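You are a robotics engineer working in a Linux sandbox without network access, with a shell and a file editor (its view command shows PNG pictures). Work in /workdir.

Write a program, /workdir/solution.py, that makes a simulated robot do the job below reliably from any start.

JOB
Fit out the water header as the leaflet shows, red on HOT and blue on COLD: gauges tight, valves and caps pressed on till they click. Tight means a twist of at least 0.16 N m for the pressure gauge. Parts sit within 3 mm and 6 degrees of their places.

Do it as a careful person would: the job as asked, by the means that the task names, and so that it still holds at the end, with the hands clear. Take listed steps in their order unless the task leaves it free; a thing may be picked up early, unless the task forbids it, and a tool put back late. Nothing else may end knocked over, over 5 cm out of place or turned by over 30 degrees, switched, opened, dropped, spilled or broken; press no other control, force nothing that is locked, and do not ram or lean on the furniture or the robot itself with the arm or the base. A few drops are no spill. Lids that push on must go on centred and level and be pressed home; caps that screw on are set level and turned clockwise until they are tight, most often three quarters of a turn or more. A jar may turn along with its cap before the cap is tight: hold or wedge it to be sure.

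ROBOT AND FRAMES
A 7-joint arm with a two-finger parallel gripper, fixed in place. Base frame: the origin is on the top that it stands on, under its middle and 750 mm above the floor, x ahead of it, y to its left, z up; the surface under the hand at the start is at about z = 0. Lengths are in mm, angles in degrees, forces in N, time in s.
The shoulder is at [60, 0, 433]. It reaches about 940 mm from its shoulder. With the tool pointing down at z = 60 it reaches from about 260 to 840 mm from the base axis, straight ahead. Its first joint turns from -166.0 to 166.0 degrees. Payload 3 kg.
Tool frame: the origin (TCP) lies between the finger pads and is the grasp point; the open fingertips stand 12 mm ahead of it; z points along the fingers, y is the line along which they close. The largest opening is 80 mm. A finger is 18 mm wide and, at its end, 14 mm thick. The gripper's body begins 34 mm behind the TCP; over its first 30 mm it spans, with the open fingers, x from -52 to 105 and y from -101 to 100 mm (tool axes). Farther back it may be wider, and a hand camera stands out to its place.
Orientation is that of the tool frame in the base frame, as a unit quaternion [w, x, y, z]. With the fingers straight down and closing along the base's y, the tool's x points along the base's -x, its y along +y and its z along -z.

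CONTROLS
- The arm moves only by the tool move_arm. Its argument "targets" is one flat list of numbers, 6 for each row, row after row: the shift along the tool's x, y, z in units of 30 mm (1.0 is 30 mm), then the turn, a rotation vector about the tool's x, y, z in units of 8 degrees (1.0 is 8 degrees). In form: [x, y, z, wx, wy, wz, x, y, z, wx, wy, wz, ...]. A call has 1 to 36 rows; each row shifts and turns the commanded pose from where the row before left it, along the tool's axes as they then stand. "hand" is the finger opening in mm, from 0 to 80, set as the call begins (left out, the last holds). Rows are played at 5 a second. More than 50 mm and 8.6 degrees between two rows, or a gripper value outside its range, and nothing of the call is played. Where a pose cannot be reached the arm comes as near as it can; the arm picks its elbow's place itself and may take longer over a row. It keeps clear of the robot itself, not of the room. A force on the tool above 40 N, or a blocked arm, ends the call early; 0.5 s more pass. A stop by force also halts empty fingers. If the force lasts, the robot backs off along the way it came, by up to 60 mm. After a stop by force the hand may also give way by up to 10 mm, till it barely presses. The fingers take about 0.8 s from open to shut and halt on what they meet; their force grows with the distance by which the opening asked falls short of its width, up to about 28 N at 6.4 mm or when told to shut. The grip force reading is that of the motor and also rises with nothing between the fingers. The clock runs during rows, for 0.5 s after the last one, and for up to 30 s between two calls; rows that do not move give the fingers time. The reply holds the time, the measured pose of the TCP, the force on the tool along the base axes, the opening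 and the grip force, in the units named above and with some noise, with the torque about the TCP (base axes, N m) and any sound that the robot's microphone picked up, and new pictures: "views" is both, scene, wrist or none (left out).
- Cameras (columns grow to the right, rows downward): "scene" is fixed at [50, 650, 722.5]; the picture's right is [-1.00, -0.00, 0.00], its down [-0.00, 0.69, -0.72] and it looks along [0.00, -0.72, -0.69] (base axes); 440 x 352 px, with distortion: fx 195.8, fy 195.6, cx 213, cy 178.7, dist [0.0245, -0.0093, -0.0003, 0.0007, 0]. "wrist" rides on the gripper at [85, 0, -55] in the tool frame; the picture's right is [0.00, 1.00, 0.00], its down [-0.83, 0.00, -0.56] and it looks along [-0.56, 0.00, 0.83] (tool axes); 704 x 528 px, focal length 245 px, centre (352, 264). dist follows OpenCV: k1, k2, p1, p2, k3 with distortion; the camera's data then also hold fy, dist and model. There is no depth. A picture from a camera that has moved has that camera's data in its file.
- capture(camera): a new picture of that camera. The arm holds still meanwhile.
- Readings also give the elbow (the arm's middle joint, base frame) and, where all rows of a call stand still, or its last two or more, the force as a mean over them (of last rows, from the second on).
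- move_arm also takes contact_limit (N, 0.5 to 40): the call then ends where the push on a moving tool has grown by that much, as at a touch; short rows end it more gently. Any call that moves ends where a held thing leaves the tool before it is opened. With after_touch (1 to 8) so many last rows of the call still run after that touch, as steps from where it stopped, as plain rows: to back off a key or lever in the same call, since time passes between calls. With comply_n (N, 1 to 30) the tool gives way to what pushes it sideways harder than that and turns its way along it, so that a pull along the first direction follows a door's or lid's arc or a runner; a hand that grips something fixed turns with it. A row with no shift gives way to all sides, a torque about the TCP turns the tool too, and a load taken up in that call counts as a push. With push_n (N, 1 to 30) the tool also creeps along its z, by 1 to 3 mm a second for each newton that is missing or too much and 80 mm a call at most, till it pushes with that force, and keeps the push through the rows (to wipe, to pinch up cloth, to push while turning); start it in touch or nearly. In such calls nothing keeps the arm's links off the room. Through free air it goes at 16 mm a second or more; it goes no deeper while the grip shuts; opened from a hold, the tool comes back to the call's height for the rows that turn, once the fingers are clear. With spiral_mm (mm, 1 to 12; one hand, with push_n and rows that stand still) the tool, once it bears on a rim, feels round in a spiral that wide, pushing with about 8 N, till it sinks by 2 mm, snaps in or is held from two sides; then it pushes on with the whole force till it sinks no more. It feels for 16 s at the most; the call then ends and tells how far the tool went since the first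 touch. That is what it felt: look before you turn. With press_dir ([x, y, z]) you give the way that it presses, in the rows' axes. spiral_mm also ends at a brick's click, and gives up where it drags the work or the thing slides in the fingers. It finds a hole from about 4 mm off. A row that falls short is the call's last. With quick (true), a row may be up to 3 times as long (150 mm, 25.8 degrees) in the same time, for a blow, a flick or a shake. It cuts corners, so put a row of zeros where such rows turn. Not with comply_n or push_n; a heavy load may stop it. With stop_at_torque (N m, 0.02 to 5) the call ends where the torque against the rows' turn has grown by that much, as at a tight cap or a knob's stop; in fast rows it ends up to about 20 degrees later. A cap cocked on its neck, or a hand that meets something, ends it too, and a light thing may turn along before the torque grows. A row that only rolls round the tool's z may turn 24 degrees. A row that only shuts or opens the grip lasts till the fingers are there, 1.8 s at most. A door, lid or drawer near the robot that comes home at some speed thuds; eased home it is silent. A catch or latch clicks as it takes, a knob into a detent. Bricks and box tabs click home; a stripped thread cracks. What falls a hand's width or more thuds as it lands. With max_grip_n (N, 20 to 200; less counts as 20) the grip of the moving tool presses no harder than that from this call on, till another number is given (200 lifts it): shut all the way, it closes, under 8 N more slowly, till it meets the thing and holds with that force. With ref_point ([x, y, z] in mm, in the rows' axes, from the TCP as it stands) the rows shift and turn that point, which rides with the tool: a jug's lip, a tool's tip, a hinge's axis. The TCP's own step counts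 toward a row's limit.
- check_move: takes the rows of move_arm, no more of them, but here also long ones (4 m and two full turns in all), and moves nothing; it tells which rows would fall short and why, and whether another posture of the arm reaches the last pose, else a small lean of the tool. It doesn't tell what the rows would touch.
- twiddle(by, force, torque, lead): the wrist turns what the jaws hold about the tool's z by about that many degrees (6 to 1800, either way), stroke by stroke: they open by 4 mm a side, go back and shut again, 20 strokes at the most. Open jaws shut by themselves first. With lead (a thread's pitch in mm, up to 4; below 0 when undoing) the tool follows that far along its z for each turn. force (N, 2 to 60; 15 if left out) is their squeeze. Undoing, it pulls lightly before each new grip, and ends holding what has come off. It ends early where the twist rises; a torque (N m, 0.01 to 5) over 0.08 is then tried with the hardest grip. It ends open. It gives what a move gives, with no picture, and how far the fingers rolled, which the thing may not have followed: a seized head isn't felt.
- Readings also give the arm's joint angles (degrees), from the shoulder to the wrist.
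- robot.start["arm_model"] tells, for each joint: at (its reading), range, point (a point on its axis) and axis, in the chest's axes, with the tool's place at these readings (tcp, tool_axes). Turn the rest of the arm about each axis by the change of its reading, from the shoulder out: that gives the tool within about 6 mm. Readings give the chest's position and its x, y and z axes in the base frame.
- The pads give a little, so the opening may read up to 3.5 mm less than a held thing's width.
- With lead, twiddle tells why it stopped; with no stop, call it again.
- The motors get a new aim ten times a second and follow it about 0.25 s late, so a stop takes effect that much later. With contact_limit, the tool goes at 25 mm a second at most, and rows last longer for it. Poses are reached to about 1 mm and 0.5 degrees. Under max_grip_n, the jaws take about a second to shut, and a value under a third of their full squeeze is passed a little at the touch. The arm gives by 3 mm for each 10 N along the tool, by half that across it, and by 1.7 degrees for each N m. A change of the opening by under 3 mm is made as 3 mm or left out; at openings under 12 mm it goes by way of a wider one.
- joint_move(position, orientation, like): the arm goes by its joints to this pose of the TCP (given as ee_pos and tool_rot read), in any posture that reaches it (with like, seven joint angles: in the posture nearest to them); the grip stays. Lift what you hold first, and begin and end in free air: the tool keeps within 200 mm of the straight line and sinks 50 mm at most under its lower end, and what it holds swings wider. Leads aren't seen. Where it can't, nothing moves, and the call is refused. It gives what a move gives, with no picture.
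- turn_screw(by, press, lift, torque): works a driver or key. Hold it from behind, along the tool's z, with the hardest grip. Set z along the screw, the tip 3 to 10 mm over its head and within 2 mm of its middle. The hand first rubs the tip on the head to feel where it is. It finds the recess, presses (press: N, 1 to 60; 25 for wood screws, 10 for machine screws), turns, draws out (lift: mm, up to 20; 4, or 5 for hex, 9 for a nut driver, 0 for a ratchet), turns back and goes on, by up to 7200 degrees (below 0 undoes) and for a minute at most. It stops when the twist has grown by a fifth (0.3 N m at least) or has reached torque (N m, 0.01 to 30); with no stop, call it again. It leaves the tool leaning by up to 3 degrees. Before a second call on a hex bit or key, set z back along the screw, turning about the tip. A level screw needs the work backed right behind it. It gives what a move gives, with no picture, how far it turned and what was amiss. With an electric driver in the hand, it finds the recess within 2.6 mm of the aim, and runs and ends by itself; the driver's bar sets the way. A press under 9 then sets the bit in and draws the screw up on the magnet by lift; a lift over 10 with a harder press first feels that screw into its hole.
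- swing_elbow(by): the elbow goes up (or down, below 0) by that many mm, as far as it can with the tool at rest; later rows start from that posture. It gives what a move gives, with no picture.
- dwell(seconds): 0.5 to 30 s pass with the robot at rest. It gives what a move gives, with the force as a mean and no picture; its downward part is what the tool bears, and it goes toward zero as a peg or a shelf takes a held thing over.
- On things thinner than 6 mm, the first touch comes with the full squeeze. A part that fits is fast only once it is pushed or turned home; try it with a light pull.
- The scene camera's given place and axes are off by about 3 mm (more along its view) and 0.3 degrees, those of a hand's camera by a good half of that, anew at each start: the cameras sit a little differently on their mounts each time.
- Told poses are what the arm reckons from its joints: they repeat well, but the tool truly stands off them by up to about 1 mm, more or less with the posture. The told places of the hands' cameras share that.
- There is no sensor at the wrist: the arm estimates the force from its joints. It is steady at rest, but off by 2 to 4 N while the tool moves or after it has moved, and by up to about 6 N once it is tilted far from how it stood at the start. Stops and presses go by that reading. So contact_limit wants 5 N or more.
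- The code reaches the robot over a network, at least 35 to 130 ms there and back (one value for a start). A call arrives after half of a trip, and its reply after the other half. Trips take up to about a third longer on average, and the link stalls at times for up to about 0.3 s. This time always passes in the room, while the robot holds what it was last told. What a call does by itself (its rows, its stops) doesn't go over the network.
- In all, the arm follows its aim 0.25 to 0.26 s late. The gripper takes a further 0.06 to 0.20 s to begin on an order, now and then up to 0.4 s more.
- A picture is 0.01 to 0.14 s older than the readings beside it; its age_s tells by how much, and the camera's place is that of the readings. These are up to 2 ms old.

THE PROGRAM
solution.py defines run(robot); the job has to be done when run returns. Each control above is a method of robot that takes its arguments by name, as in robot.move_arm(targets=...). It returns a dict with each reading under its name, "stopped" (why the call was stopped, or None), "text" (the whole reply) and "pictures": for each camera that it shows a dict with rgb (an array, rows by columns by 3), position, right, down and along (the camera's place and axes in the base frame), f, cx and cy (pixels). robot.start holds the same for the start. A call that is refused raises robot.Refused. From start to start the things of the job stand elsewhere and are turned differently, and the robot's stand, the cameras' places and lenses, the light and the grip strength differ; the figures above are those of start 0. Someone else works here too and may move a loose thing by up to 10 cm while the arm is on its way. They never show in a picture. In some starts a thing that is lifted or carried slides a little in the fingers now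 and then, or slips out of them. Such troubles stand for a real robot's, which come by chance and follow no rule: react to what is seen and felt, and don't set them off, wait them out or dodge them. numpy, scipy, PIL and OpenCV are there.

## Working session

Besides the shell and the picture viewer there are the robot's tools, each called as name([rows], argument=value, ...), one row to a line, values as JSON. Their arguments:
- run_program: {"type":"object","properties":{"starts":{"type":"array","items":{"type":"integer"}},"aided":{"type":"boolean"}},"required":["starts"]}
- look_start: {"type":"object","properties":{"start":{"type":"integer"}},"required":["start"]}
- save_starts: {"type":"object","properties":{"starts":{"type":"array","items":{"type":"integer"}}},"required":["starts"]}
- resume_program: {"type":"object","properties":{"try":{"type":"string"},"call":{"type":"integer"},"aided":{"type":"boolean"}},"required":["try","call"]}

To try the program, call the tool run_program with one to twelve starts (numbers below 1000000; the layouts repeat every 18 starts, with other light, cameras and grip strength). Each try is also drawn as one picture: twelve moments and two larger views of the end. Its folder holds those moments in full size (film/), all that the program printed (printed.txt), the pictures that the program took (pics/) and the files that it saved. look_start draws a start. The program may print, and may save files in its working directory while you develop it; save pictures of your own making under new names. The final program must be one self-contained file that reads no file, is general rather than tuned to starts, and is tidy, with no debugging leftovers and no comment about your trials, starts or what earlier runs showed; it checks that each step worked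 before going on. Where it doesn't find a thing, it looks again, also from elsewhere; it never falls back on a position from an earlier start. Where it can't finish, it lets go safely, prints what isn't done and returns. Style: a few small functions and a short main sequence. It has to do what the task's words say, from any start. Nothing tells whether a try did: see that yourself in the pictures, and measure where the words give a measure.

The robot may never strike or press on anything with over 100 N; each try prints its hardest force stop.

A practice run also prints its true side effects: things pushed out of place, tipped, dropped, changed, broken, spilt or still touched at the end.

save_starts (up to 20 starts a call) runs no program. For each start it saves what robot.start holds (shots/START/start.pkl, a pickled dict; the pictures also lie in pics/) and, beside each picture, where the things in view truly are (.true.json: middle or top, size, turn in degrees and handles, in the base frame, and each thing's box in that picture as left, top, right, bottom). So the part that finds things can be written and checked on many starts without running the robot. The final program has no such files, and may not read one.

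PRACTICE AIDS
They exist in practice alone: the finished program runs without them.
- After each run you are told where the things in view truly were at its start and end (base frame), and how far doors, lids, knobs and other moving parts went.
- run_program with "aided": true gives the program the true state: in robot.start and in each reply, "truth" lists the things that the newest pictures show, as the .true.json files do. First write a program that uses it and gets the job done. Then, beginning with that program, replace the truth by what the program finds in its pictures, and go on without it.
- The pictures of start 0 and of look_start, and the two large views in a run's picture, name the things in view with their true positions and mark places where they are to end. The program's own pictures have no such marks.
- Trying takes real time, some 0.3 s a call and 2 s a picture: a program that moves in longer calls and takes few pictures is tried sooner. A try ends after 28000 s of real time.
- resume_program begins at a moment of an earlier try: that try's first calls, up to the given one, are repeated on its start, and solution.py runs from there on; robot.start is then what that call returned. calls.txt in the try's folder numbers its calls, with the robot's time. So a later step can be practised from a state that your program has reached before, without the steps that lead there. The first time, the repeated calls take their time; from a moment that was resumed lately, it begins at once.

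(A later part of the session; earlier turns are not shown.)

```bash
cd /workdir; ls; wc -l src/*; cat build.sh; cat src/a_base.py src/b_shapes.py src/c_models.py
```

```text
__pycache__
build.sh
dev
pics
runs
shots
solution.py
src
start0
view
   85 src/a_base.py
  107 src/b_shapes.py
   95 src/c_models.py
  297 src/d_vision.py
  278 src/e_scene.py
  164 src/f_arm.py
  244 src/g_plan.py
  398 src/h_job.py
 1668 total
#!/bin/bash
cd /workdir
if [ "$1" = final ]; then cat src/*.py | grep -v '#DBG' > solution.py; else cat src/*.py dev/dbg.py "$@" > solution.py; fi
python3 -m py_compile solution.py && wc -l solution.py
"""Fit out the water header: gauges, valves, pipe stubs and test caps, in the leaflet's order.

Lengths are mm, angles degrees. Poses are 4x4 matrices in the base frame. A part's own z runs
from its foot to its top; a valve's lever points along its own x.
"""
import contextlib
import copy
import functools
import itertools

import cv2
import numpy as np
from scipy.spatial import cKDTree
from scipy.spatial.transform import Rotation

X, Y, Z = np.eye(3)


# ---------------------------------------------------------------- geometry

def pose(at=(0, 0, 0), turn=(0, 0, 0)):
    """The pose at a point, turned by a rotation vector."""
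    T = np.eye(4)
    T[:3, :3] = cv2.Rodrigues(np.radians(np.asarray(turn, float)))[0]
    T[:3, 3] = at
    return T


def inverse(T):
    out = np.eye(4)
    out[:3, :3] = T[:3, :3].T
    out[:3, 3] = -T[:3, 3] @ T[:3, :3]
    return out


def apply(T, points):
    return np.asarray(points, float) @ T[:3, :3].T + T[:3, 3]


def shifted(T, by):
    return pose(by) @ T


def unit(v):
    return v / np.maximum(np.linalg.norm(v, axis=-1, keepdims=True), 1e-9)


def heading(v):
    return np.degrees(np.arctan2(v[1], v[0]))


def towards(angle):
    return np.array([np.cos(np.radians(angle)), np.sin(np.radians(angle)), 0.0])


def angle_between(a, b):
    return np.degrees(np.arccos(np.clip(unit(a) @ unit(b), -1, 1)))


def turn_between(A, B):
    """The rotation vector, in A's axes, that turns A into B."""
    return Rotation.from_matrix(A[:3, :3].T @ B[:3, :3]).as_rotvec(degrees=True)


def alike(A, B, shift, turn):
    return np.linalg.norm((A - B)[:3, 3]) < shift and np.linalg.norm(turn_between(A, B)) < turn


def spaced(path, step, turn=8.0):
    """The path with poses put in, so that none is more than a step or a turn from the one before."""
    out = [path[0]]
    for A, B in zip(path, path[1:]):
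        shift, swing = B[:3, 3] - A[:3, 3], turn_between(A, B)
        n = int(max(np.linalg.norm(shift) / step, np.linalg.norm(swing) / turn)) + 1
        out += [shifted(A @ pose(turn=swing * t), shift * t) for t in np.arange(1, n + 1) / n]
    return out


def wrapped(angle):
    return (angle + 180) % 360 - 180


def hand_pose(at, yaw, pitch=0.0, roll=0.0):
    """Fingers down, the camera looking towards yaw; pitch swings the fingers that way."""
    return pose(at, Z * yaw) @ pose(turn=X * roll) @ pose(turn=Y * (180 - pitch))


# ---------------------------------------------------------------- shapes

PAINTS = RED, BLUE, BRASS, COPPER, WOOD, BLACK, WHITE = range(7)
NOTHING = -1


class Piece:
    """A convex solid of one paint between two polygons."""

    def __init__(self, paint, foot, top):
        self.paint, n = paint, len(foot)
        self.corners = np.vstack([foot, top])
        self.middle = self.corners.mean(0)
        self.radius = np.linalg.norm(self.corners - self.middle, axis=1).max()
        after = np.roll(np.arange(n), -1)
        end = unit(np.cross(top[1] - top[0], top[2] - top[1]))
        self.normals = np.vstack([unit(np.cross(foot[after] - foot, top - foot)), -end, end])
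        self.offsets = (self.normals * np.vstack([foot, foot[:1], top[:1]])).sum(1)
        self.edges = [edge for i, j in enumerate(after) for edge in
                      ((foot[i], foot[j], i, n), (top[i], top[j], i, n + 1), (foot[j], top[j], i, j))]
        self.faces = [(foot[i], foot[j], top[j], top[i]) for i, j in enumerate(after)]
        for ring in (foot, top):
            self.faces += [(ring[i], ring[j], ring.mean(0), ring.mean(0)) for i, j in enumerate(after)]
        self.face_normals = self.normals[np.r_[0:n, [n] * n, [n + 1] * n]]


def drum(paint, z0, z1, r0, r1=None, at=np.eye(4), sides=24):
    angles = np.arange(sides) * 2 * np.pi / sides
    ring = np.c_[np.cos(angles), np.sin(angles), 0 * angles] * (1 + (np.pi / sides) ** 2 / 6)
    return Piece(paint, apply(at, ring * r0 + Z * z0), apply(at, ring * (r1 or r0) + Z * z1))


def block(paint, xs, ys, zs):
    ring = np.array([[xs[i], ys[j], 0.0] for i, j in ((0, 0), (1, 0), (1, 1), (0, 1))])
    return Piece(paint, ring + Z * zs[0], ring + Z * zs[1])


def taper(foot, top, at=np.eye(4)):
    """A solid between two level rectangles, each given as (xs, ys, z)."""
    return Piece(WHITE, *(apply(at, block(WHITE, xs, ys, (z, z + 1)).corners[:4]) for xs, ys, z in (foot, top)))


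class Shape:
    """Pieces joined into one thing, with points spread along its edges and over its skin.
    Its creases are rings (z, radius) that show from close by, though the paint does not change there."""

    def __init__(self, pieces, edge_step=1.5, skin_step=4.0, dots=110, creases=()):
        self.pieces = pieces
        self.creases = np.array([np.r_[towards(a) * r + Z * z, towards(a + 90)]
                                 for z, r in creases for a in range(0, 360, 8)]).reshape(-1, 6)
        edges, skin = [], []
        for piece in pieces:
            for a, b, i, j in piece.edges:
                n = max(1, round(np.linalg.norm(b - a) / edge_step))
                edges += [np.r_[a + (b - a) * t, unit(b - a), piece.normals[i], piece.normals[j],
                                piece.middle, piece.paint] for t in (np.arange(n) + 0.5) / n]
            for (a, b, c, d), normal in zip(piece.faces, piece.face_normals):
                area = np.linalg.norm(np.cross(c - a, d - b)) / 2
                m, n = (max(1, round(np.linalg.norm(side) / skin_step)) for side in (b - a, d - a))
                for s, t in itertools.product((np.arange(m) + 0.5) / m, (np.arange(n) + 0.5) / n):
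                    point = (a + (b - a) * s) * (1 - t) + (d + (c - d) * s) * t
                    share = area / (m * n) * (2 * (1 - t) if (c == d).all() else 1)
                    skin.append(np.r_[point, normal, share, piece.paint])
        self.edges, skin = np.array(edges), np.array(skin)
        self.skin = skin[~self.contains(skin[:, :3] + 0.3 * skin[:, 3:6])]
        sharp = (self.edges[:, 6:9] * self.edges[:, 9:12]).sum(1) < 0.6
        self.points = np.vstack([self.skin[:, :3], self.edges[sharp, :3][::2]])
        area = np.cumsum(self.skin[:, 6])
        self.dots = self.skin[np.searchsorted(area, (np.arange(dots) + 0.5) / dots * area[-1])]
        self.dots[:, 6] = area[-1] / dots

    def contains(self, points):
        return np.any([(points @ p.normals.T < p.offsets).all(1) for p in self.pieces], axis=0)

    def cast(self, eye, points):
        """Paint first met by the rays from eye through points, and where (1 at the point)."""
        rays = points - eye
        paint, reach = np.full(len(rays), NOTHING), np.full(len(rays), np.inf)
        for p in self.pieces:
            near = np.linalg.norm(np.cross(unit(rays), p.middle - eye), axis=1) < p.radius
            near = np.flatnonzero(near)
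            slope = rays[near] @ p.normals.T + 1e-12
            t = (p.offsets - p.normals @ eye) / slope
            enter, leave = np.where(slope < 0, t, 0).max(1), np.where(slope > 0, t, np.inf).min(1)
            hit = (enter < leave) & (enter < reach[near])
            paint[near[hit]], reach[near[hit]] = p.paint, enter[hit]
        return paint, reach

    def outline(self, eye, focal):
        """Seen borders between paints: points, outward directions, inner and outer paints."""
        sight = self.edges[:, :3] - eye
        e = self.edges[(sight * self.edges[:, 6:9]).sum(1) * (sight * self.edges[:, 9:12]).sum(1) < 0]
        points, paint = e[:, :3], e[:, 15].astype(int)
        out = unit(np.cross(e[:, 3:6], points - eye))
        out *= np.sign((out * (points - e[:, 12:15])).sum(1, keepdims=True))
        far = np.linalg.norm(points - eye, axis=1)
        pixel = out * far[:, None] / focal
        _, reach = self.cast(eye, points + 0.1 * pixel)
        inner, outer = self.cast(eye, points - pixel)[0], self.cast(eye, points + 1.5 * pixel)[0]
        seen = (inner == paint) & (outer != paint) & ((1 - reach) * far < 1.0)
        sight = self.creases[:, :3] - eye
        own, reach = self.cast(eye, self.creases[:, :3])
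        shows = (abs(1 - reach) * far.mean() < 0.6) & (far.mean() < 0.9 * focal)
        creases = self.creases[:, :3], unit(np.cross(self.creases[:, 3:], sight)), own, own
        return [np.concatenate([a[seen], b[shows]]) for a, b in zip((points, out, paint, outer), creases)]


# ---------------------------------------------------------------- the things of the job

# The header's frame: origin between the middle spigots, x towards the gauges, y towards HOT.
SPIGOT_TOP, NIPPLE_TOP, NIPPLE_X, SPIGOT_XS = 72.5, 68.0, 165.0, (-75.0, 0.0, 75.0)
ROW_Y = {RED: 42.0, BLUE: -42.0}
BOARD = block(WOOD, (-139.7, 239.3), (-84.7, 84.7), (0, 18.1))
BENCH_X, BENCH_Y = (-545, 645), (-545, 150)


def header_shape():
    pieces = [BOARD]
    for paint, y in ROW_Y.items():
        along, nipple = pose((0, y, 36.2), Y * 90), pose((NIPPLE_X, y, 0))
        pieces += [drum(COPPER, *size, at=along)
                   for size in ((-121, 216, 13.1), (-121.1, -109.2, 14.6), (204.1, 216.1, 14.6))]
        pieces += [block(paint, xs, (y - 16.8, y + 16.8), (18, 50.7)) for xs in ((-45.2, -30.8), (96.8, 139.3))]
        pieces += [drum(BRASS, 42, 56.5, 11.4, at=nipple), drum(BRASS, 56.5, NIPPLE_TOP, 5.8, at=nipple)]
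        for spigot in (pose((x, y, 0)) for x in SPIGOT_XS):
            pieces += [drum(COPPER, 42, 56.5, 11.4, at=spigot), drum(COPPER, 56.5, SPIGOT_TOP, 7.7, at=spigot)]
    return Shape(pieces, 3, 6, 600)


HEADER = header_shape()
LEAFLET_X = -165
LEAFLET = Shape([taper(((-290, 280), (0, 30), 0), ((-290, 280), (150, 180), 260))], 3, 10)
# The hand comes down from above, so what overhangs counts as solid all the way down.
BACK_SIGN = Shape([block(WHITE, (138, 568), (134, 200), (0, 5)), block(WHITE, (136, 568), (176, 330), (0, 260))]
                  + [taper(((x - 7, x + 7), (138, 180), 0), ((x - 7, x + 7), (176, 180), 95)) for x in (225, 479)], 3, 12)
MAST = np.array([-150.0, 180.0, 0.0])
ROBOT_STAND = Shape([block(BLACK, (-204, 151), (-134, 219), (0, 104)), drum(WHITE, 100, 330, 75, at=pose(X * 60), sides=16),
                     drum(WHITE, 100, 850, 28, at=pose(MAST), sides=12)], 3, 10)


class Kind:
    """A sort of thing: its shape, the ways it rests (tilt, roll), its width between the pads,
    where along it they may hold it, and the tilt from which it still comes to stand."""

    def __init__(self, name, paint, pieces, stances, width=0.0, holds=(), sway=0.0, creases=()):
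        self.name, self.paint, self.stances, self.width, self.holds = name, paint, stances, width, holds
        self.shape, self.sway = Shape(pieces, creases=creases), sway
        self.corners = np.vstack([piece.corners for piece in pieces])
        self.length = self.corners[:, 2].max()
        self.middle = Z * self.length / 2


def valve(name, paint):
    profile = ((8.4, 12.7), (15.5, 12.7), (21.4, 13.65), (32.7, 13.65), (38.7, 12.7), (52.1, 12.7))
    pieces = [drum(paint, z0, z1, r0, r1) for (z0, r0), (z1, r1) in zip(profile, profile[1:])]
    pieces += [drum(BRASS, 0, 1, 12.7, 13.7), drum(BRASS, 1, 8.4, 13.7), drum(BLACK, 52.1, 57, 11.85),
               drum(paint, 12, 18, 4, at=pose(Z * 28, Y * 90), sides=12),
               block(paint, (17.5, 24.3), (-3.1, 3.1), (14.9, 41.5))]
    return Kind(name, paint, pieces, ((90, 65), (90, -65), (0, 0), (180, 0)), 25, (48.5, 50, 51.5, 5), 10,
                ((0, 9.6), (57, 9.8)))


def stub(name, paint):
    return Kind(name, paint, [drum(paint, 0, 80, 7.85)], ((0, 0), (90, 0)), 16, (69, 40, 11), 6,
                ((0, 5.7), (20.7, 7.85), (24.2, 7.85), (80, 5.7)))


VALVES = {RED: valve("red valve", RED), BLUE: valve("blue valve", BLUE)}
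STUBS = {RED: stub("red stub", RED), BLUE: stub("blue stub", BLUE)}
CAP = Kind("cap", BRASS, [drum(BLACK, 0, 5.1, 12), drum(BRASS, 5.1, 24.2, 12.9), drum(BRASS, 24.2, 27.2, 12.9, 10)],
           ((0, 0), (90, 0), (180, 0)), 26, (16.5, 11), 20, ((0, 9.8), (17.6, 12.9), (24.2, 12.9), (27.2, 10)))
GAUGE = Kind("gauge", WHITE, [drum(BRASS, 0, 17.3, 12), drum(BLACK, 17.3, 19.3, 21.5, 24.5), drum(BLACK, 19.3, 37.8, 24.55),
                              drum(BLACK, 37.8, 38.7, 24.55, 22.8), drum(WHITE, 38.3, 38.8, 22.1)],
             ((0, 0), (57, 0), (90, 0), (180, 0)), 50, (28.3,), 17)
RACK = Kind("rack", WOOD, [block(WOOD, (-75, 75), (-25, 25), (0, 24))], ((0, 0),), 50)
HOLES = ((-50, 0, 5), (0, 0, 5), (50, 0, 5))
KIT = {VALVES[RED]: 3, VALVES[BLUE]: 3, CAP: 6, GAUGE: 2, RACK: 2, STUBS[RED]: 3, STUBS[BLUE]: 3}
VALVE_SEAT, STUB_SEAT, CAP_SEAT, GAUGE_SEAT = 56.5, 94.5, 155.5, 56.0


class Step:
    """A part, its seat on the header, the height of the mouth that leads to the seat, and the height
    under which the part's foot is surely past the rim. A stub's step knows that of its cap."""

    def __init__(self, kind, seat, mouth, place, cap=None):
        self.kind, self.seat, self.mouth, self.cap, self.name = kind, seat, mouth, cap, f"{kind.name} on {place}"
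        self.entered = mouth - (1.2 if kind in VALVES.values() else 0.4 * (mouth - seat[2, 3]))


def steps(header):
    """The steps in the leaflet's order."""
    sides = {RED: "HOT", BLUE: "COLD"}
    gauges = [Step(GAUGE, header @ pose((NIPPLE_X, y, GAUGE_SEAT)), NIPPLE_TOP, sides[p]) for p, y in ROW_Y.items()]
    valves, stubs, caps = [], [], []
    for paint, (n, x) in itertools.product(ROW_Y, enumerate(SPIGOT_XS, 1)):
        at, place = header @ pose((x, ROW_Y[paint], 0)), f"{sides[paint]} outlet {n}"
        valves.append(Step(VALVES[paint], at @ pose(Z * VALVE_SEAT, -Z * 90), SPIGOT_TOP, place))
        caps.append(Step(CAP, at @ pose(Z * CAP_SEAT), STUB_SEAT + STUBS[paint].length, place))
        stubs.append(Step(STUBS[paint], at @ pose(Z * STUB_SEAT), VALVE_SEAT + VALVES[paint].length, place, caps[-1]))
    return gauges + valves + stubs + caps
```

```bash
cd /workdir; cat src/d_vision.py src/e_scene.py
```

```text
# ---------------------------------------------------------------- seeing

CAMERA_IN_TOOL = pose((85, 0, -55)) @ pose(turn=-Y * 34.22) @ pose(turn=Z * 90)
PAD_Z = 3.7


def ramp(value, zero, one):
    return np.clip((value - zero) / (one - zero), 0, 1)


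def grey_of(pictures):
    """The colour that grey things have in these pictures."""
    colours = np.vstack([p["rgb"][::6, ::6].reshape(-1, 3) for p in pictures]) + 0.5
    colours = colours[(colours.min(1) > 0.65 * colours.max(1)) & (abs(colours.max(1) - 140) < 105)]
    return np.median(colours / colours.mean(1, keepdims=True), 0)


def paint_maps(rgb):
    """How much each pixel looks like each paint, from 0 to 1."""
    hue, sat, val = cv2.split(cv2.cvtColor(cv2.GaussianBlur(rgb, (0, 0), 0.7), cv2.COLOR_RGB2HSV))
    hue = (hue + 60) % 360 - 60
    lit = ramp(val, 0.04, 0.10)
    around = cv2.resize(cv2.medianBlur((val[::4, ::4] * 255).astype(np.uint8), 41), val.shape[::-1]) / 255

    def band(low, high, soft):
        return ramp(hue, low - soft, low + soft) * ramp(hue, high + soft, high - soft) * lit

    red = band(-25, 11, 3) * ramp(sat, 0.22, 0.5)
    blue = band(200, 245, 10) * ramp(sat, 0.18, 0.42)
    brass = np.maximum(band(31, 65, 3) * ramp(sat, 0.42, 0.58), band(44, 68, 3) * ramp(sat, 0.15, 0.25) * ramp(val, 0.6, 0.8))
    copper = band(11, 28, 3) * ramp(sat, 0.4, 0.52)
    wood = band(24, 44, 3) * ramp(sat, 0.11, 0.19) * ramp(sat, 0.62, 0.5)
    black = ramp(val / (around + 0.01), 0.8, 0.5) * np.maximum(ramp(sat, 0.4, 0.25), ramp(val, 0.16, 0.1))
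    white = ramp(val / (around + 0.01), 0.9, 1.25) * ramp(sat, 0.2, 0.1)
    return np.float32([red, blue, brass, copper, wood, black, white])


def finger_pieces(gap):
    """The pads and the fingers, in the tool frame."""
    def level(side, x, y0, y1, z):
        y0, y1 = sorted((side * (gap / 2 + y0), side * (gap / 2 + y1)))
        return np.array([[-x, y0, z], [x, y0, z], [x, y1, z], [-x, y1, z]], float)

    pieces = []
    for side in (-1, 1):
        pieces += [Piece(BLACK, level(side, 9, 0, 8, -5), level(side, 9, 0, 8, 12)),
                   Piece(WHITE, level(side, 9, 8, 14, -5), level(side, 9, 8, 14, 12)),
                   Piece(WHITE, level(side, 10.5, 16, 26.5, -25), level(side, 9, 7, 15, -5)),
                   Piece(WHITE, level(side, 10.5, 9, 26.5, -36), level(side, 10.5, 9, 26.5, -25))]
    return pieces


class View:
    """One picture of the hand's camera; mount is that camera's offset from its told place."""

    def __init__(self, picture, gap, grey, mount=np.eye(4)):
        self.rgb = np.minimum(picture["rgb"] / (255 * grey), 1).astype(np.float32)
        self.focal, self.centre = picture["f"], np.array([picture["cx"], picture["cy"]]) - 0.5
        self.told = pose(picture["position"])
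        self.told[:3, :3] = Rotation.from_matrix(
            np.c_[picture["right"], picture["down"], picture["along"]]).as_matrix()
        self.tool, self.gap = self.told @ inverse(CAMERA_IN_TOOL), gap
        self.paints = paint_maps(self.rgb)
        self.set_mount(mount)

    def set_mount(self, mount):
        """clear is where the hand does not hide the room; open is what no known thing explains."""
        self.camera = self.told @ mount
        hand = np.zeros(self.rgb.shape[:2], np.uint8)
        for piece in finger_pieces(self.gap) + [block(WHITE, (-24, 24), (-101, 101), (-64, -34))]:
            cv2.fillConvexPoly(hand, self.hull(piece, self.tool), 1, shift=3)
        hand[[0, -1]] = hand[:, [0, -1]] = 1
        self.clear = 1 - cv2.dilate(hand, np.ones((5, 5))).astype(np.float32)
        self.open = self.clear.copy()

    def hide(self, shape, T):
        """Take out the pixels of a thing that stands in front of what is sought."""
        mask = np.zeros(self.rgb.shape[:2], np.uint8)
        for piece in shape.pieces:
            cv2.fillConvexPoly(mask, self.hull(piece, T), 1, shift=3)
        free = 1 - cv2.dilate(mask, np.ones((9, 9)))
        self.clear, self.open = self.clear * free, self.open * free

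    def colourless(self):
        """This view with all that is red or blue closed, since it may stand in front of what is sought."""
        view = copy.copy(self)
        view.open = self.open * (cv2.dilate(self.paints[RED] + self.paints[BLUE], np.ones((3, 3))) < 0.3)
        return view

    def hull(self, piece, T):
        """The piece's outline in eighths of a pixel."""
        corners = np.clip(self.project(apply(T, piece.corners)), -3000, 3000)
        return cv2.convexHull(np.round(8 * corners).astype(np.int32))[:, 0]

    def window(self, hulls):
        corners = np.vstack(hulls) // 8
        low, high = (np.clip(c, 0, self.rgb.shape[1::-1]) for c in (corners.min(0) - 7, corners.max(0) + 8))
        return low.astype(np.int32), np.s_[low[1]:high[1], low[0]:high[0]]

    def explain(self, shape, T):
        """Close the pixels that show this thing."""
        for piece in shape.pieces:
            hull = self.hull(piece, T)
            low, window = self.window([hull])
            mask = np.zeros(self.open[window].shape, np.uint8)
            if mask.size:
                cv2.fillConvexPoly(mask, hull - 8 * low, 1, shift=3)
                mask = cv2.dilate(mask, np.ones((5, 5))) & (self.paints[piece.paint][window] > 0.3)
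                self.open[window] *= 1 - cv2.dilate(mask, np.ones((3, 3)))

    def cover(self, kind, T):
        """Pixels that show the thing's paints, open pixels that should, all of its pixels, and spill."""
        eye = apply(inverse(T), self.camera[:3, 3])
        pieces = sorted(kind.shape.pieces, key=lambda p: -np.linalg.norm(p.middle - eye))
        hulls = [self.hull(piece, T) for piece in pieces]
        low, window = self.window(hulls)
        free = self.open[window]
        if not free.size or apply(inverse(self.camera) @ T, kind.corners)[:, 2].min() < 10:
            return np.zeros(4)
        label = np.zeros(free.shape, np.uint8)
        for piece, hull in zip(pieces, hulls):
            cv2.fillConvexPoly(label, hull - 8 * low, piece.paint + 1, shift=3)
        paints, inside = self.paints[(slice(None),) + window], np.minimum(label, 1)
        shown = sum((paints[p] * free)[label == p + 1].sum() for p in {piece.paint for piece in pieces})
        rim = cv2.dilate(inside, np.ones((9, 9))) - cv2.dilate(inside, np.ones((3, 3)))
        due, whole = (free * inside).sum(), cv2.contourArea(cv2.convexHull(np.vstack(hulls))) / 64
        return np.array([shown, due, whole, due * (paints[kind.paint] * free * rim).sum() / (rim.sum() + 1)])

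    def project(self, points):
        p = apply(inverse(self.camera), points)
        return self.centre + self.focal * p[..., :2] / np.maximum(p[..., 2:], 1.0)

    def on_level(self, pixels, z):
        """Where the rays through pixels come down to a height."""
        pixels = (np.asarray(pixels, float) - self.centre) / self.focal
        rays = pixels @ self.camera[:3, :2].T + self.camera[:3, 2]
        return self.camera[:3, 3] + rays * (z - self.camera[2, 3]) / np.minimum(rays[..., 2:], -1e-3)


def sample(image, pixels):
    """The image's values at pixels (rows by columns by 2); zero outside."""
    return cv2.remap(image, np.clip(pixels, -9, 9999).astype(np.float32), None, cv2.INTER_LINEAR)


def sample_paints(view, paints, pixels):
    out = np.zeros(pixels.shape[:2], np.float32)
    for paint in set(paints) - {NOTHING}:
        out[paints == paint] = sample(view.paints[paint], pixels[paints == paint])
    return out


def find_borders(view, shape, T, reach):
    """Seek the shape's borders within reach pixels of where pose T puts them."""
    points, out, inner, outer = shape.outline(apply(inverse(T), view.camera[:3, 3]), view.focal)
    pixels = view.project(apply(T, points))
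    seen = sample(view.clear, pixels[None])[0] > 0.99
    points, out, inner, outer, pixels = (a[seen] for a in (points, out, inner, outer, pixels))
    if not len(points):
        return points, pixels, pixels, np.zeros(0)
    normal = unit(view.project(apply(T, points + 0.1 * out)) - pixels)
    along = np.cross(out, points - apply(inverse(T), view.camera[:3, 3]))
    along = unit(view.project(apply(T, points + 0.1 * unit(along))) - pixels)
    normal = unit(normal - along * (normal * along).sum(1, keepdims=True))
    steps = np.arange(-2 * reach - 6, 2 * reach + 7) / 2
    line = pixels[:, None] + normal[:, None] * steps[None, :, None]
    colour = sum(sample(view.rgb, line + along[:, None] * k) for k in (-1, 0, 1)) / 3
    change = np.zeros(line.shape[:2])
    change[:, 1:-1] = np.linalg.norm(colour[:, 2:] - colour[:, :-2], axis=2)
    own, other = sample_paints(view, inner, line), sample_paints(view, outer, line)
    likely = np.roll(own, 4, 1) * (1 - np.roll(own, -4, 1))
    likely *= np.where(outer[:, None] == NOTHING, 1, 0.3 + 0.7 * np.roll(other, -4, 1))
    likely[inner == outer] = 0.7
    score = change * likely * np.exp(-0.5 * (steps / reach) ** 2) * (abs(steps) <= reach)
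    rows, best = np.arange(len(points))[:, None], score.argmax(1)[:, None]
    near = np.clip(best + np.arange(-2, 3), 0, len(steps) - 1)
    near = np.clip(near[rows, change[rows, near].argmax(1)[:, None]] + np.arange(-3, 4), 0, len(steps) - 1)
    peak = np.maximum(change[rows, near] - 0.5 * change[rows, near].max(1, keepdims=True), 0) + 1e-9
    found = pixels + normal * ((peak * steps[near]).sum(1) / peak.sum(1))[:, None]
    return points, found, normal, ramp(score.max(1), 0.008, 0.04)


def nudged(T, frame, step):
    """T after a shift and a turn (six numbers) in the axes and about the origin of frame."""
    return frame @ pose(step[:3], step[3:]) @ inverse(frame) @ T


def misfit(view, borders, T):
    """Pixels by which the shape at T misses the borders found, weighted."""
    points, found, normal, weight = borders
    return np.sqrt(weight) * ((view.project(apply(T, points)) - found) * normal).sum(1)


def agreement(view, shape, T):
    """The share of the shape's outline that the view shows within a pixel of where T puts it."""
    points, found, normal, weight = find_borders(view, shape, T, 4)
    return weight[abs(misfit(view, (points, found, normal, 1), T)) < 1].sum() / (len(points) + 10)


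def adjust(views, shape, placed, slack, reaches):
    """The step, of about slack at most, with which placed(view, step) lays the shape on its borders."""
    step, slack = np.zeros(len(slack)), np.array(slack, float)
    for reach in reaches:
        borders = [find_borders(view, shape, placed(view, step * slack), reach) for view in views]

        def misses(s):
            return np.concatenate([misfit(v, b, placed(v, s * slack)) for v, b in zip(views, borders)])

        for _ in range(3):
            miss = misses(step)
            slope = np.array([misses(step + 1e-3 * e) - miss for e in np.eye(len(step))]) / 1e-3
            trusted = slope / (1 + (4 * miss / reach) ** 2)
            step -= np.linalg.solve(trusted @ slope.T + np.eye(len(step)), trusted @ miss + step)
    return step * slack


def fit(views, shape, guess, frame, slack, reaches=(8, 4, 2, 2)):
    """The pose near guess that the views show; slack is given in frame's axes."""
    return nudged(guess, frame, adjust(views, shape, lambda _, s: nudged(guess, frame, s), slack, reaches))


def calibrate(views, header):
    """The header's pose and the camera's mount, from views in which the camera sits as told."""
    def level(s):
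        return header @ pose((s[0], s[1], 0), Z * s[2])

    def placed(view, s):
        return view.camera @ inverse(view.told @ pose(s[3:6], s[6:])) @ level(s)

    step = adjust(views, HEADER, placed, (5, 5, 1, 1, 1, 1.5, 0.1, 0.1, 0.1), (8, 5, 3, 2, 2))
    return level(step), pose(step[3:6], step[6:])


def match(views, shape, poses):
    """A quick test of many poses: the open pixels that show the shape's paints, and those that should."""
    dots, poses = shape.dots, np.array(poses)
    points = (poses[:, :3, :3] @ dots[:, :3].T + poses[:, :3, 3:]).transpose(2, 0, 1)
    normals = (poses[:, :3, :3] @ dots[:, 3:6].T).transpose(2, 0, 1)
    shown, due = np.zeros(len(poses)), np.zeros(len(poses))
    for view in views:
        back = view.camera[:3, 3] - points
        depth = np.maximum(-back @ view.camera[:3, 2], 1)
        pixels = view.project(points)
        area = dots[0, 6] * np.maximum(np.einsum("ijk,ijk->ij", normals, back), 0) * view.focal ** 2 / depth ** 3
        area *= sample(view.open, pixels) * (depth > 20)
        shown += (area * sample_paints(view, dots[:, 7].astype(int), pixels)).sum(0)
        due += area.sum(0)
    return shown, due


def spots(view, paint, z, least):
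    """Middles, at height z, of the patches of a paint that cover at least so many square mm."""
    mask = (view.paints[paint] * view.clear > 0.5).astype(np.uint8)
    _, _, stats, middles = cv2.connectedComponentsWithStats(cv2.morphologyEx(mask, cv2.MORPH_OPEN, np.ones((2, 2))))
    places = view.on_level(middles[1:], z)
    depth = (places - view.camera[:3, 3]) @ view.camera[:3, 2]
    area = stats[1:, cv2.CC_STAT_AREA] * (depth / view.focal) ** 2
    return places[(area > least) & (area < 12000) & (np.linalg.norm(places, axis=1) < 1000)]


def level_frame(T):
    return pose(T[:3, 3])


def find_header(views):
    """The header's pose from a red and a blue clamp side by side, or None."""
    guesses = []
    for view in views:
        for red, blue in itertools.product(spots(view, RED, 48, 250), spots(view, BLUE, 48, 250)):
            if 60 < np.linalg.norm(red - blue) < 110:
                across = pose((red + blue) / 2 * [1, 1, 0], Z * (heading(red - blue) - 90))
                guesses += [across @ pose(turn=Z * turn) @ pose(-X * x)
                            for x in (117.5, -37.5) for turn in (-8, -4, 0, 4, 8)]
    if not guesses:
        return None
    shown, due = match(views, HEADER, guesses)
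    best = guesses[np.argmax(shown - 0.4 * due)]
    best = fit(views, HEADER, best, level_frame(best), (20, 20, 1, 0.01, 0.01, 5), (10, 6, 3, 2))
    shown, due = match(views, HEADER, [best])
    return pose(best[:3, 3] * [1, 1, 0], Z * heading(best[:, 0])) if shown[0] > 0.4 * due[0] > 0 else None


def find_leaflet(views, header):
    """The pose of the leaflet's foot, from the step in brightness along its lower edge."""
    strip = np.dstack(np.meshgrid(np.arange(-130, 131, 6.0), np.arange(-45, 45.0), 0))
    best, found = 0.3, header @ pose((LEAFLET_X, 105, 0))
    for turn in np.arange(-9, 9.1, 0.5):
        T, steps = header @ pose((LEAFLET_X, 140, 0), Z * turn), np.zeros(len(strip))
        for view in views:
            pixels = view.project(apply(T, strip))
            if sample(view.clear, pixels).min() > 0.9:
                light = np.log(sample(view.rgb, pixels).mean(2) + 0.02)
                steps += np.percentile(cv2.filter2D(light, -1, np.sign(np.arange(-5, 6))[:, None] / 5), 30, axis=1)
        if steps.max() > best:
            best, found = steps.max(), T @ pose(Y * (strip[steps.argmax(), 0, 1] - 7.5))
    return found


# ---------------------------------------------------------------- where the things are

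class Thing:
    def __init__(self, kind, T):
        self.kind, self.pose = kind, T

    @property
    def centre(self):
        return apply(self.pose, self.kind.middle)

    @property
    def tilt(self):
        return angle_between(self.pose[:3, 2], Z)

    @property
    def on_end(self):
        return abs(self.tilt - 90) > 80

    @property
    def points(self):
        return apply(self.pose, self.kind.shape.points)


def resting(kind, turned, at):
    """The pose, turned as given, with the middle over a point and the lowest corner at its height."""
    T = shifted(turned, at - apply(turned, kind.middle))
    return shifted(T, Z * (at[2] - apply(T, kind.corners)[:, 2].min()))


def come_to_rest(thing):
    """A thing that was let go on the bench, in the stance that it will take."""
    kind, T = thing.kind, thing.pose
    tilt = min((tilt for tilt, _ in kind.stances), key=lambda tilt: abs(tilt - thing.tilt))
    turned = pose(turn=unit(np.cross(Z, T[:3, 2])) * (tilt - thing.tilt)) @ T
    return Thing(kind, resting(kind, turned, thing.centre * [1, 1, 0]))


def best_views(views, thing, count=3):
    """The views that show most of the thing."""
    sizes = np.array([view.cover(thing.kind, thing.pose)[1] for view in views])
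    return [views[i] for i in np.argsort(-sizes)[:count] if sizes[i] > max(30, 0.1 * sizes.max())]


def judge(views, thing):
    """The share of the thing's open pixels that bear it out, their number, and the share in sight."""
    covers = np.array([view.cover(thing.kind, thing.pose) for view in views]).reshape(-1, 4)
    shown, due, _, spill = covers.sum(0)
    return (shown - 0.5 * spill) / (due + 1), due, max(covers[:, 1] / (covers[:, 2] + 30), default=0)


def gone(views, thing):
    """Whether views from above, with all known things explained, show something else in the thing's place."""
    _, due, in_sight = judge([v for v in views if angle_between(v.camera[:3, 3] - thing.centre, Z) < 62], thing)
    return in_sight > 0.6 and due > 100


def find_lever(views, kind, T):
    """A valve's pose, rolled about its axis to where its lever shows."""
    def score(rolled):
        return sum(view.cover(kind, rolled)[:2] @ (1, -0.5) for view in views)

    return max((T @ pose(turn=Z * roll) for roll in range(0, 360, 12)), key=score)


def settle(views, thing, reaches=(8, 4, 2), rise=0.1):
    """Fit a thing's pose to the views; one that stands may be about rise higher or lower."""
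    kind = thing.kind
    frame = pose(thing.centre, Z * heading(thing.pose[:, 2]))
    loose = len(views) > 1
    slack = (4, 4, rise, rise, rise, 8) if thing.on_end else (4, 4, 0.3 + loose, 10, 0.5 + 2 * loose, 6)
    T = thing.pose
    if kind in VALVES.values():
        T = find_lever(views, kind, fit(views, kind.shape, T, frame, slack, reaches[:1]))
    return Thing(kind, fit(views, kind.shape, T, frame, slack, reaches))


def climb(score, start, steps):
    """A local maximum of score, by ever smaller steps along each of the directions given."""
    best = score(start), start
    for scale in (1, 1, 0.5, 0.5, 0.25):
        for step in steps:
            best = max(best, *((score(s), s) for s in (best[1] + scale * step, best[1] - scale * step)), key=lambda b: b[0])
    return best[1]


def likeness(view, thing):
    """How well a close view bears a thing out, by its edges and by its paints."""
    return agreement(view, thing.kind.shape, thing.pose) + judge([view], thing)[0]


def find_in_hand(view, kind, held):
    """A held part's pose in the tool frame; it may have slid down or swung between the pads."""
    shape, pads, before = kind.shape, view.tool @ pose(Z * PAD_Z), view.tool @ held

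    def slid(by):
        return nudged(before, pads, (by[0], 0, by[1], 0, by[2], 0))

    def score(by):
        return view.cover(kind, slid(by)) @ (1, -0.5, 0, 0)

    def merit(T):
        return likeness(view, Thing(kind, T)) - 0.04 * (T is not kept) - 0.04 * (angle_between(T[:3, 2], before[:3, 2]) > 2)

    best = kept = fit([view], shape, before, pads, (1, 0.3, 0.5, 0.3, 1, 3), (10, 5, 3, 2))
    if agreement(view, shape, kept) < 0.8:
        ways = np.array([[2.5, 0, 0], [0, 3, 0], [0, 0, 6], [-2, 3, 0], [1, 0, -5], [1, 0, 5]])
        starts = [before] + [slid(climb(score, np.array([0, 3.0, swing]), ways)) for swing in range(-36, 37, 18)]
        fits = [fit([view], shape, T, pads, (4, 0.3, 4, 0.3, 6, 4), (10, 5, 3, 2, 2)) for T in starts]
        fits += [fit([view], shape, shifted(before, -Z * sunk), pads, (0.7, 0.3, 1.5, 0.3, 0.7, 3), (10, 5, 3, 2))
                 for sunk in (3, 6, 9, 12)]
        best = max([kept, *fits], key=merit)
    print("   held" if best is kept else "   SLID", kind.name, (inverse(pads) @ best @ inverse(before) @ pads)[:3, 3], turn_between(pads, best @ inverse(before) @ pads), round(merit(kept), 2), round(merit(best), 2))  #DBG
    return inverse(view.tool) @ best


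def rivals(view, thing):
    """A thing in each of its stances, placed so that the view would show it where it shows this one."""
    kind, floor = thing.kind, Z * max(0, thing.points[:, 2].min())
    for tilt, roll in kind.stances:
        for yaw in range(0, 360, 20) if tilt % 180 else [0]:
            rival = Thing(kind, resting(kind, pose(turn=Z * yaw) @ pose(turn=Y * tilt) @ pose(turn=Z * roll), floor))
            yield Thing(kind, shifted(rival.pose, view.on_level(view.project(thing.centre), rival.centre[2]) - rival.centre))


def closer_look(view, thing):
    """The thing as a close view shows it; it may lie otherwise than it seemed to from afar."""
    def score(T):
        return view.cover(kind, T) @ (1, -0.5, 0, 0)

    kind, reaches = thing.kind, (12, 6, 3, 2)
    found = [settle([view], thing, reaches, 0.4)]
    if agreement(view, kind.shape, found[0].pose) < 0.62:
        by = climb(lambda by: score(shifted(thing.pose, by)), 0 * Z, 8 * np.array([X, Y, X + Y, X - Y]))
        others = [] if kind in STUBS.values() else sorted(rivals(view, thing), key=lambda rival: -score(rival.pose))
        others = [Thing(kind, shifted(thing.pose, by))] + others[:20 if kind is CAP else 8]
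        found += [settle([view], other, reaches) for other in others]
    if kind in STUBS.values() and not thing.on_end:
        found.append(Thing(kind, found[0].pose @ pose(Z * kind.length, Y * 180)))
    print("   closer", round(likeness(view, found[0]), 2), round(max(likeness(view, t) for t in found), 2))  #DBG
    return max(found, key=lambda t: likeness(view, t) + 0.05 * (t is found[0]))


def find_on_seat(view, step):
    """The part that stands on a step's seat, at any depth from the mouth down, or None."""
    kind, fits = step.kind, []
    for rise in np.arange(0, step.mouth - step.seat[2, 3] + 2, 4):
        T = shifted(step.seat, Z * rise)
        if kind in VALVES.values():
            T = find_lever([view], kind, T)
        fits.append(fit([view], kind.shape, T, level_frame(T), (0.4, 0.4, 1.5, 0.7, 0.7, 8), (6, 3, 2)))
    thing = Thing(kind, max(fits, key=lambda T: agreement(view, kind.shape, T) - 0.004 * T[2, 3]))
    print("   on seat", round(judge([view], thing)[0], 2), round(judge([view], thing)[2], 2), round(agreement(view, kind.shape, thing.pose), 2))  #DBG
    return thing if likeness(view, thing) > 0.95 else None


def header_near(view, header, seat):
    """The small shift by which a close view shows the header off its pose, as it bears on one seat."""
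    return fit([view], HEADER, header, level_frame(seat), (1, 1, 1, 0.01, 0.01, 0.03), (4, 2, 2)) @ inverse(header)


def lean_of(view, header, step):
    """How far the top of a seated stub stands aside; it has some play in its valve."""
    seat = header_near(view, header, step.seat) @ step.seat
    seen = fit([view], step.kind.shape, seat, level_frame(seat), (0.2, 0.2, 0.2, 1.2, 1.2, 0.1))
    return apply(seen - seat, Z * step.kind.length) * [1, 1, 0]


def sits_home(thing, step):
    """Whether a part is seen down on its seat, as nearly as a view can tell, and a valve's lever where it belongs."""
    lever = angle_between(thing.pose[:3, 0], step.seat[:3, 0]) if step.kind in VALVES.values() else 0
    return (thing.pose - step.seat)[2, 3] < (2 if step.kind is GAUGE else 6 if step.cap else 4) and lever < 3


class Scene:
    """The header, the parts fitted to it and the loose things on the bench."""

    def __init__(self, header, leaflet):
        self.header, self.fitted, self.loose, self.held = header, [], [], None
        self.furniture = np.vstack([apply(leaflet, LEAFLET.points), apply(header, BACK_SIGN.points), ROBOT_STAND.points])
        grid = np.dstack(np.meshgrid(np.arange(*BENCH_X, 4.0), np.arange(*BENCH_Y, 4.0), 0))
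        self.floor = BOARD.corners[:, 2].max() * (abs(grid - BOARD.middle) < np.ptp(BOARD.corners, axis=0) / 2)[..., :2].all(2)
        self.grid = apply(header, grid) + Z * self.floor[..., None]
        self.bench = ~ROBOT_STAND.contains((self.grid + 80 * Z).reshape(-1, 3)).reshape(self.floor.shape)

    def obstacles(self, without=None):
        things = [thing.points for thing in self.fitted + self.loose if thing is not without]
        return np.vstack([self.furniture, apply(self.header, HEADER.points)] + things)

    def missing(self, kind):
        return KIT[kind] - sum(thing.kind is kind for thing in self.fitted + self.loose + [self.held] if thing)

    def seeds(self, views, paint, height, size):
        """Points of the bench over which the views show a paint at that height."""
        points, votes, weights = self.grid + Z * height, 0, 1e-3
        for view in views:
            pixels = view.project(points)
            weight = sample(view.open, pixels) * (300 / np.linalg.norm(points - view.camera[:3, 3], axis=2)) ** 4
            votes, weights = votes + weight * sample(view.paints[paint], pixels), weights + weight
        votes = cv2.blur(votes / weights, (size, size)) * self.bench
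        order = np.argsort(-votes, axis=None)[:min(600, (votes > 0.4).sum())]
        return self.grid.reshape(-1, 3)[order]

    def guesses(self, views, kind, tilt, roll):
        """Likely things of one kind in one stance, no two of them at the same place."""
        headings = range(0, 360, 15) if tilt % 180 else range(0, 180, 10) if kind is RACK else (0,)
        turns = [resting(kind, pose(turn=Z * a) @ pose(turn=Y * tilt) @ pose(turn=Z * roll), 0 * Z) for a in headings]
        height = apply(turns[0], kind.middle)[2] if kind not in (GAUGE, RACK) else kind.length
        paint = BLACK if kind is GAUGE and tilt else kind.paint
        seeds = self.seeds(views, paint, height, 9 if kind in (GAUGE, RACK) else 3)
        poses = np.repeat([turns], len(seeds), axis=0)
        poses[..., :3, 3] += seeds[:, None]
        poses, found = poses.reshape(-1, 4, 4), []
        if len(poses):
            shown, due = match(views, kind.shape, poses)
            centres, score = poses[:, :3] @ np.r_[kind.middle, 1], (shown - 0.45 * due) * (due > 40)
            while score.max() > 0 and len(found) < 2 * self.missing(kind) + 1:
                found.append(Thing(kind, poses[score.argmax()]))
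                score[np.linalg.norm(centres - found[-1].centre, axis=1) < max(20, kind.width)] = 0
        return found

    def admit(self, views, things, least):
        """Enter the things that the views bear out, the best first, each pixel for one of them only."""
        def merit(thing):
            share, due, _ = judge(views, thing)
            return (share - 0.3) * due

        for thing in sorted(things, key=merit, reverse=True):
            share, _, in_sight = judge(views, thing)
            if 0.4 < share <= least and any(agreement(view, thing.kind.shape, thing.pose) > 0.75 for view in views):
                share = 1
            dots = apply(thing.pose, thing.kind.shape.dots[:, :3])
            clash = any(other.kind.shape.contains(apply(inverse(other.pose), dots)).mean() > 0.33
                        for other in self.loose + self.fitted)
            if share > least and in_sight > 0.3 and not clash and self.missing(thing.kind) > 0:
                self.loose.append(thing)
                for view in views:
                    view.explain(thing.kind.shape, thing.pose)

    def seek(self, views, kind, usual):
        """Seek things of a kind: as they are laid out, or else in any stance."""
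        if kind is RACK:
            views = [view.colourless() for view in views]
        if kind in STUBS.values():
            holes = [rack.pose @ pose(hole) for rack in self.loose if rack.kind is RACK for hole in HOLES]
            self.admit(views, [Thing(kind, hole) for hole in holes], 0.55)
        stances = kind.stances if not usual else kind.stances[:2 if kind in VALVES.values() else kind not in STUBS.values()]
        things = [thing for stance in stances if self.missing(kind) > 0 for thing in self.guesses(views, kind, *stance)]
        if kind is RACK:
            things = [Thing(kind, thing.pose @ pose(X * by)) for thing in things for by in range(-24, 25, 12)]
        things = [settle(best, thing) for thing in things if (best := best_views(views, thing))]
        self.admit(views, things, 0.65 if usual else 0.6)

    def explain(self, views):
        for view in views:
            view.explain(HEADER, self.header)
            view.explain(ROBOT_STAND, np.eye(4))
            for thing in self.fitted + self.loose:
                view.explain(thing.kind.shape, thing.pose)

    def update(self, views):
        """Forget the things that are no longer where they were, and seek those that are missing."""
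        self.explain(views)
        self.loose = [thing for thing in self.loose if not gone(views, thing)]
        for usual, kind in itertools.product((True, False), KIT):
            if self.missing(kind) > 0:
                self.seek(views, kind, usual)
                self.explain(views if kind is RACK else [])

    def recheck(self, view, thing):
        """Update the scene from a close view; returns the thing as it is now, if it is still about there."""
        self.loose.remove(thing)
        self.explain([view])
        self.admit([view], [closer_look(view, thing)], 0.6)
        self.update([view])
        return next((t for t in self.loose if t.kind is thing.kind and np.linalg.norm(t.centre - thing.centre) < 5
                     and angle_between(t.pose[:3, 2], thing.pose[:3, 2]) < 12), None)
```

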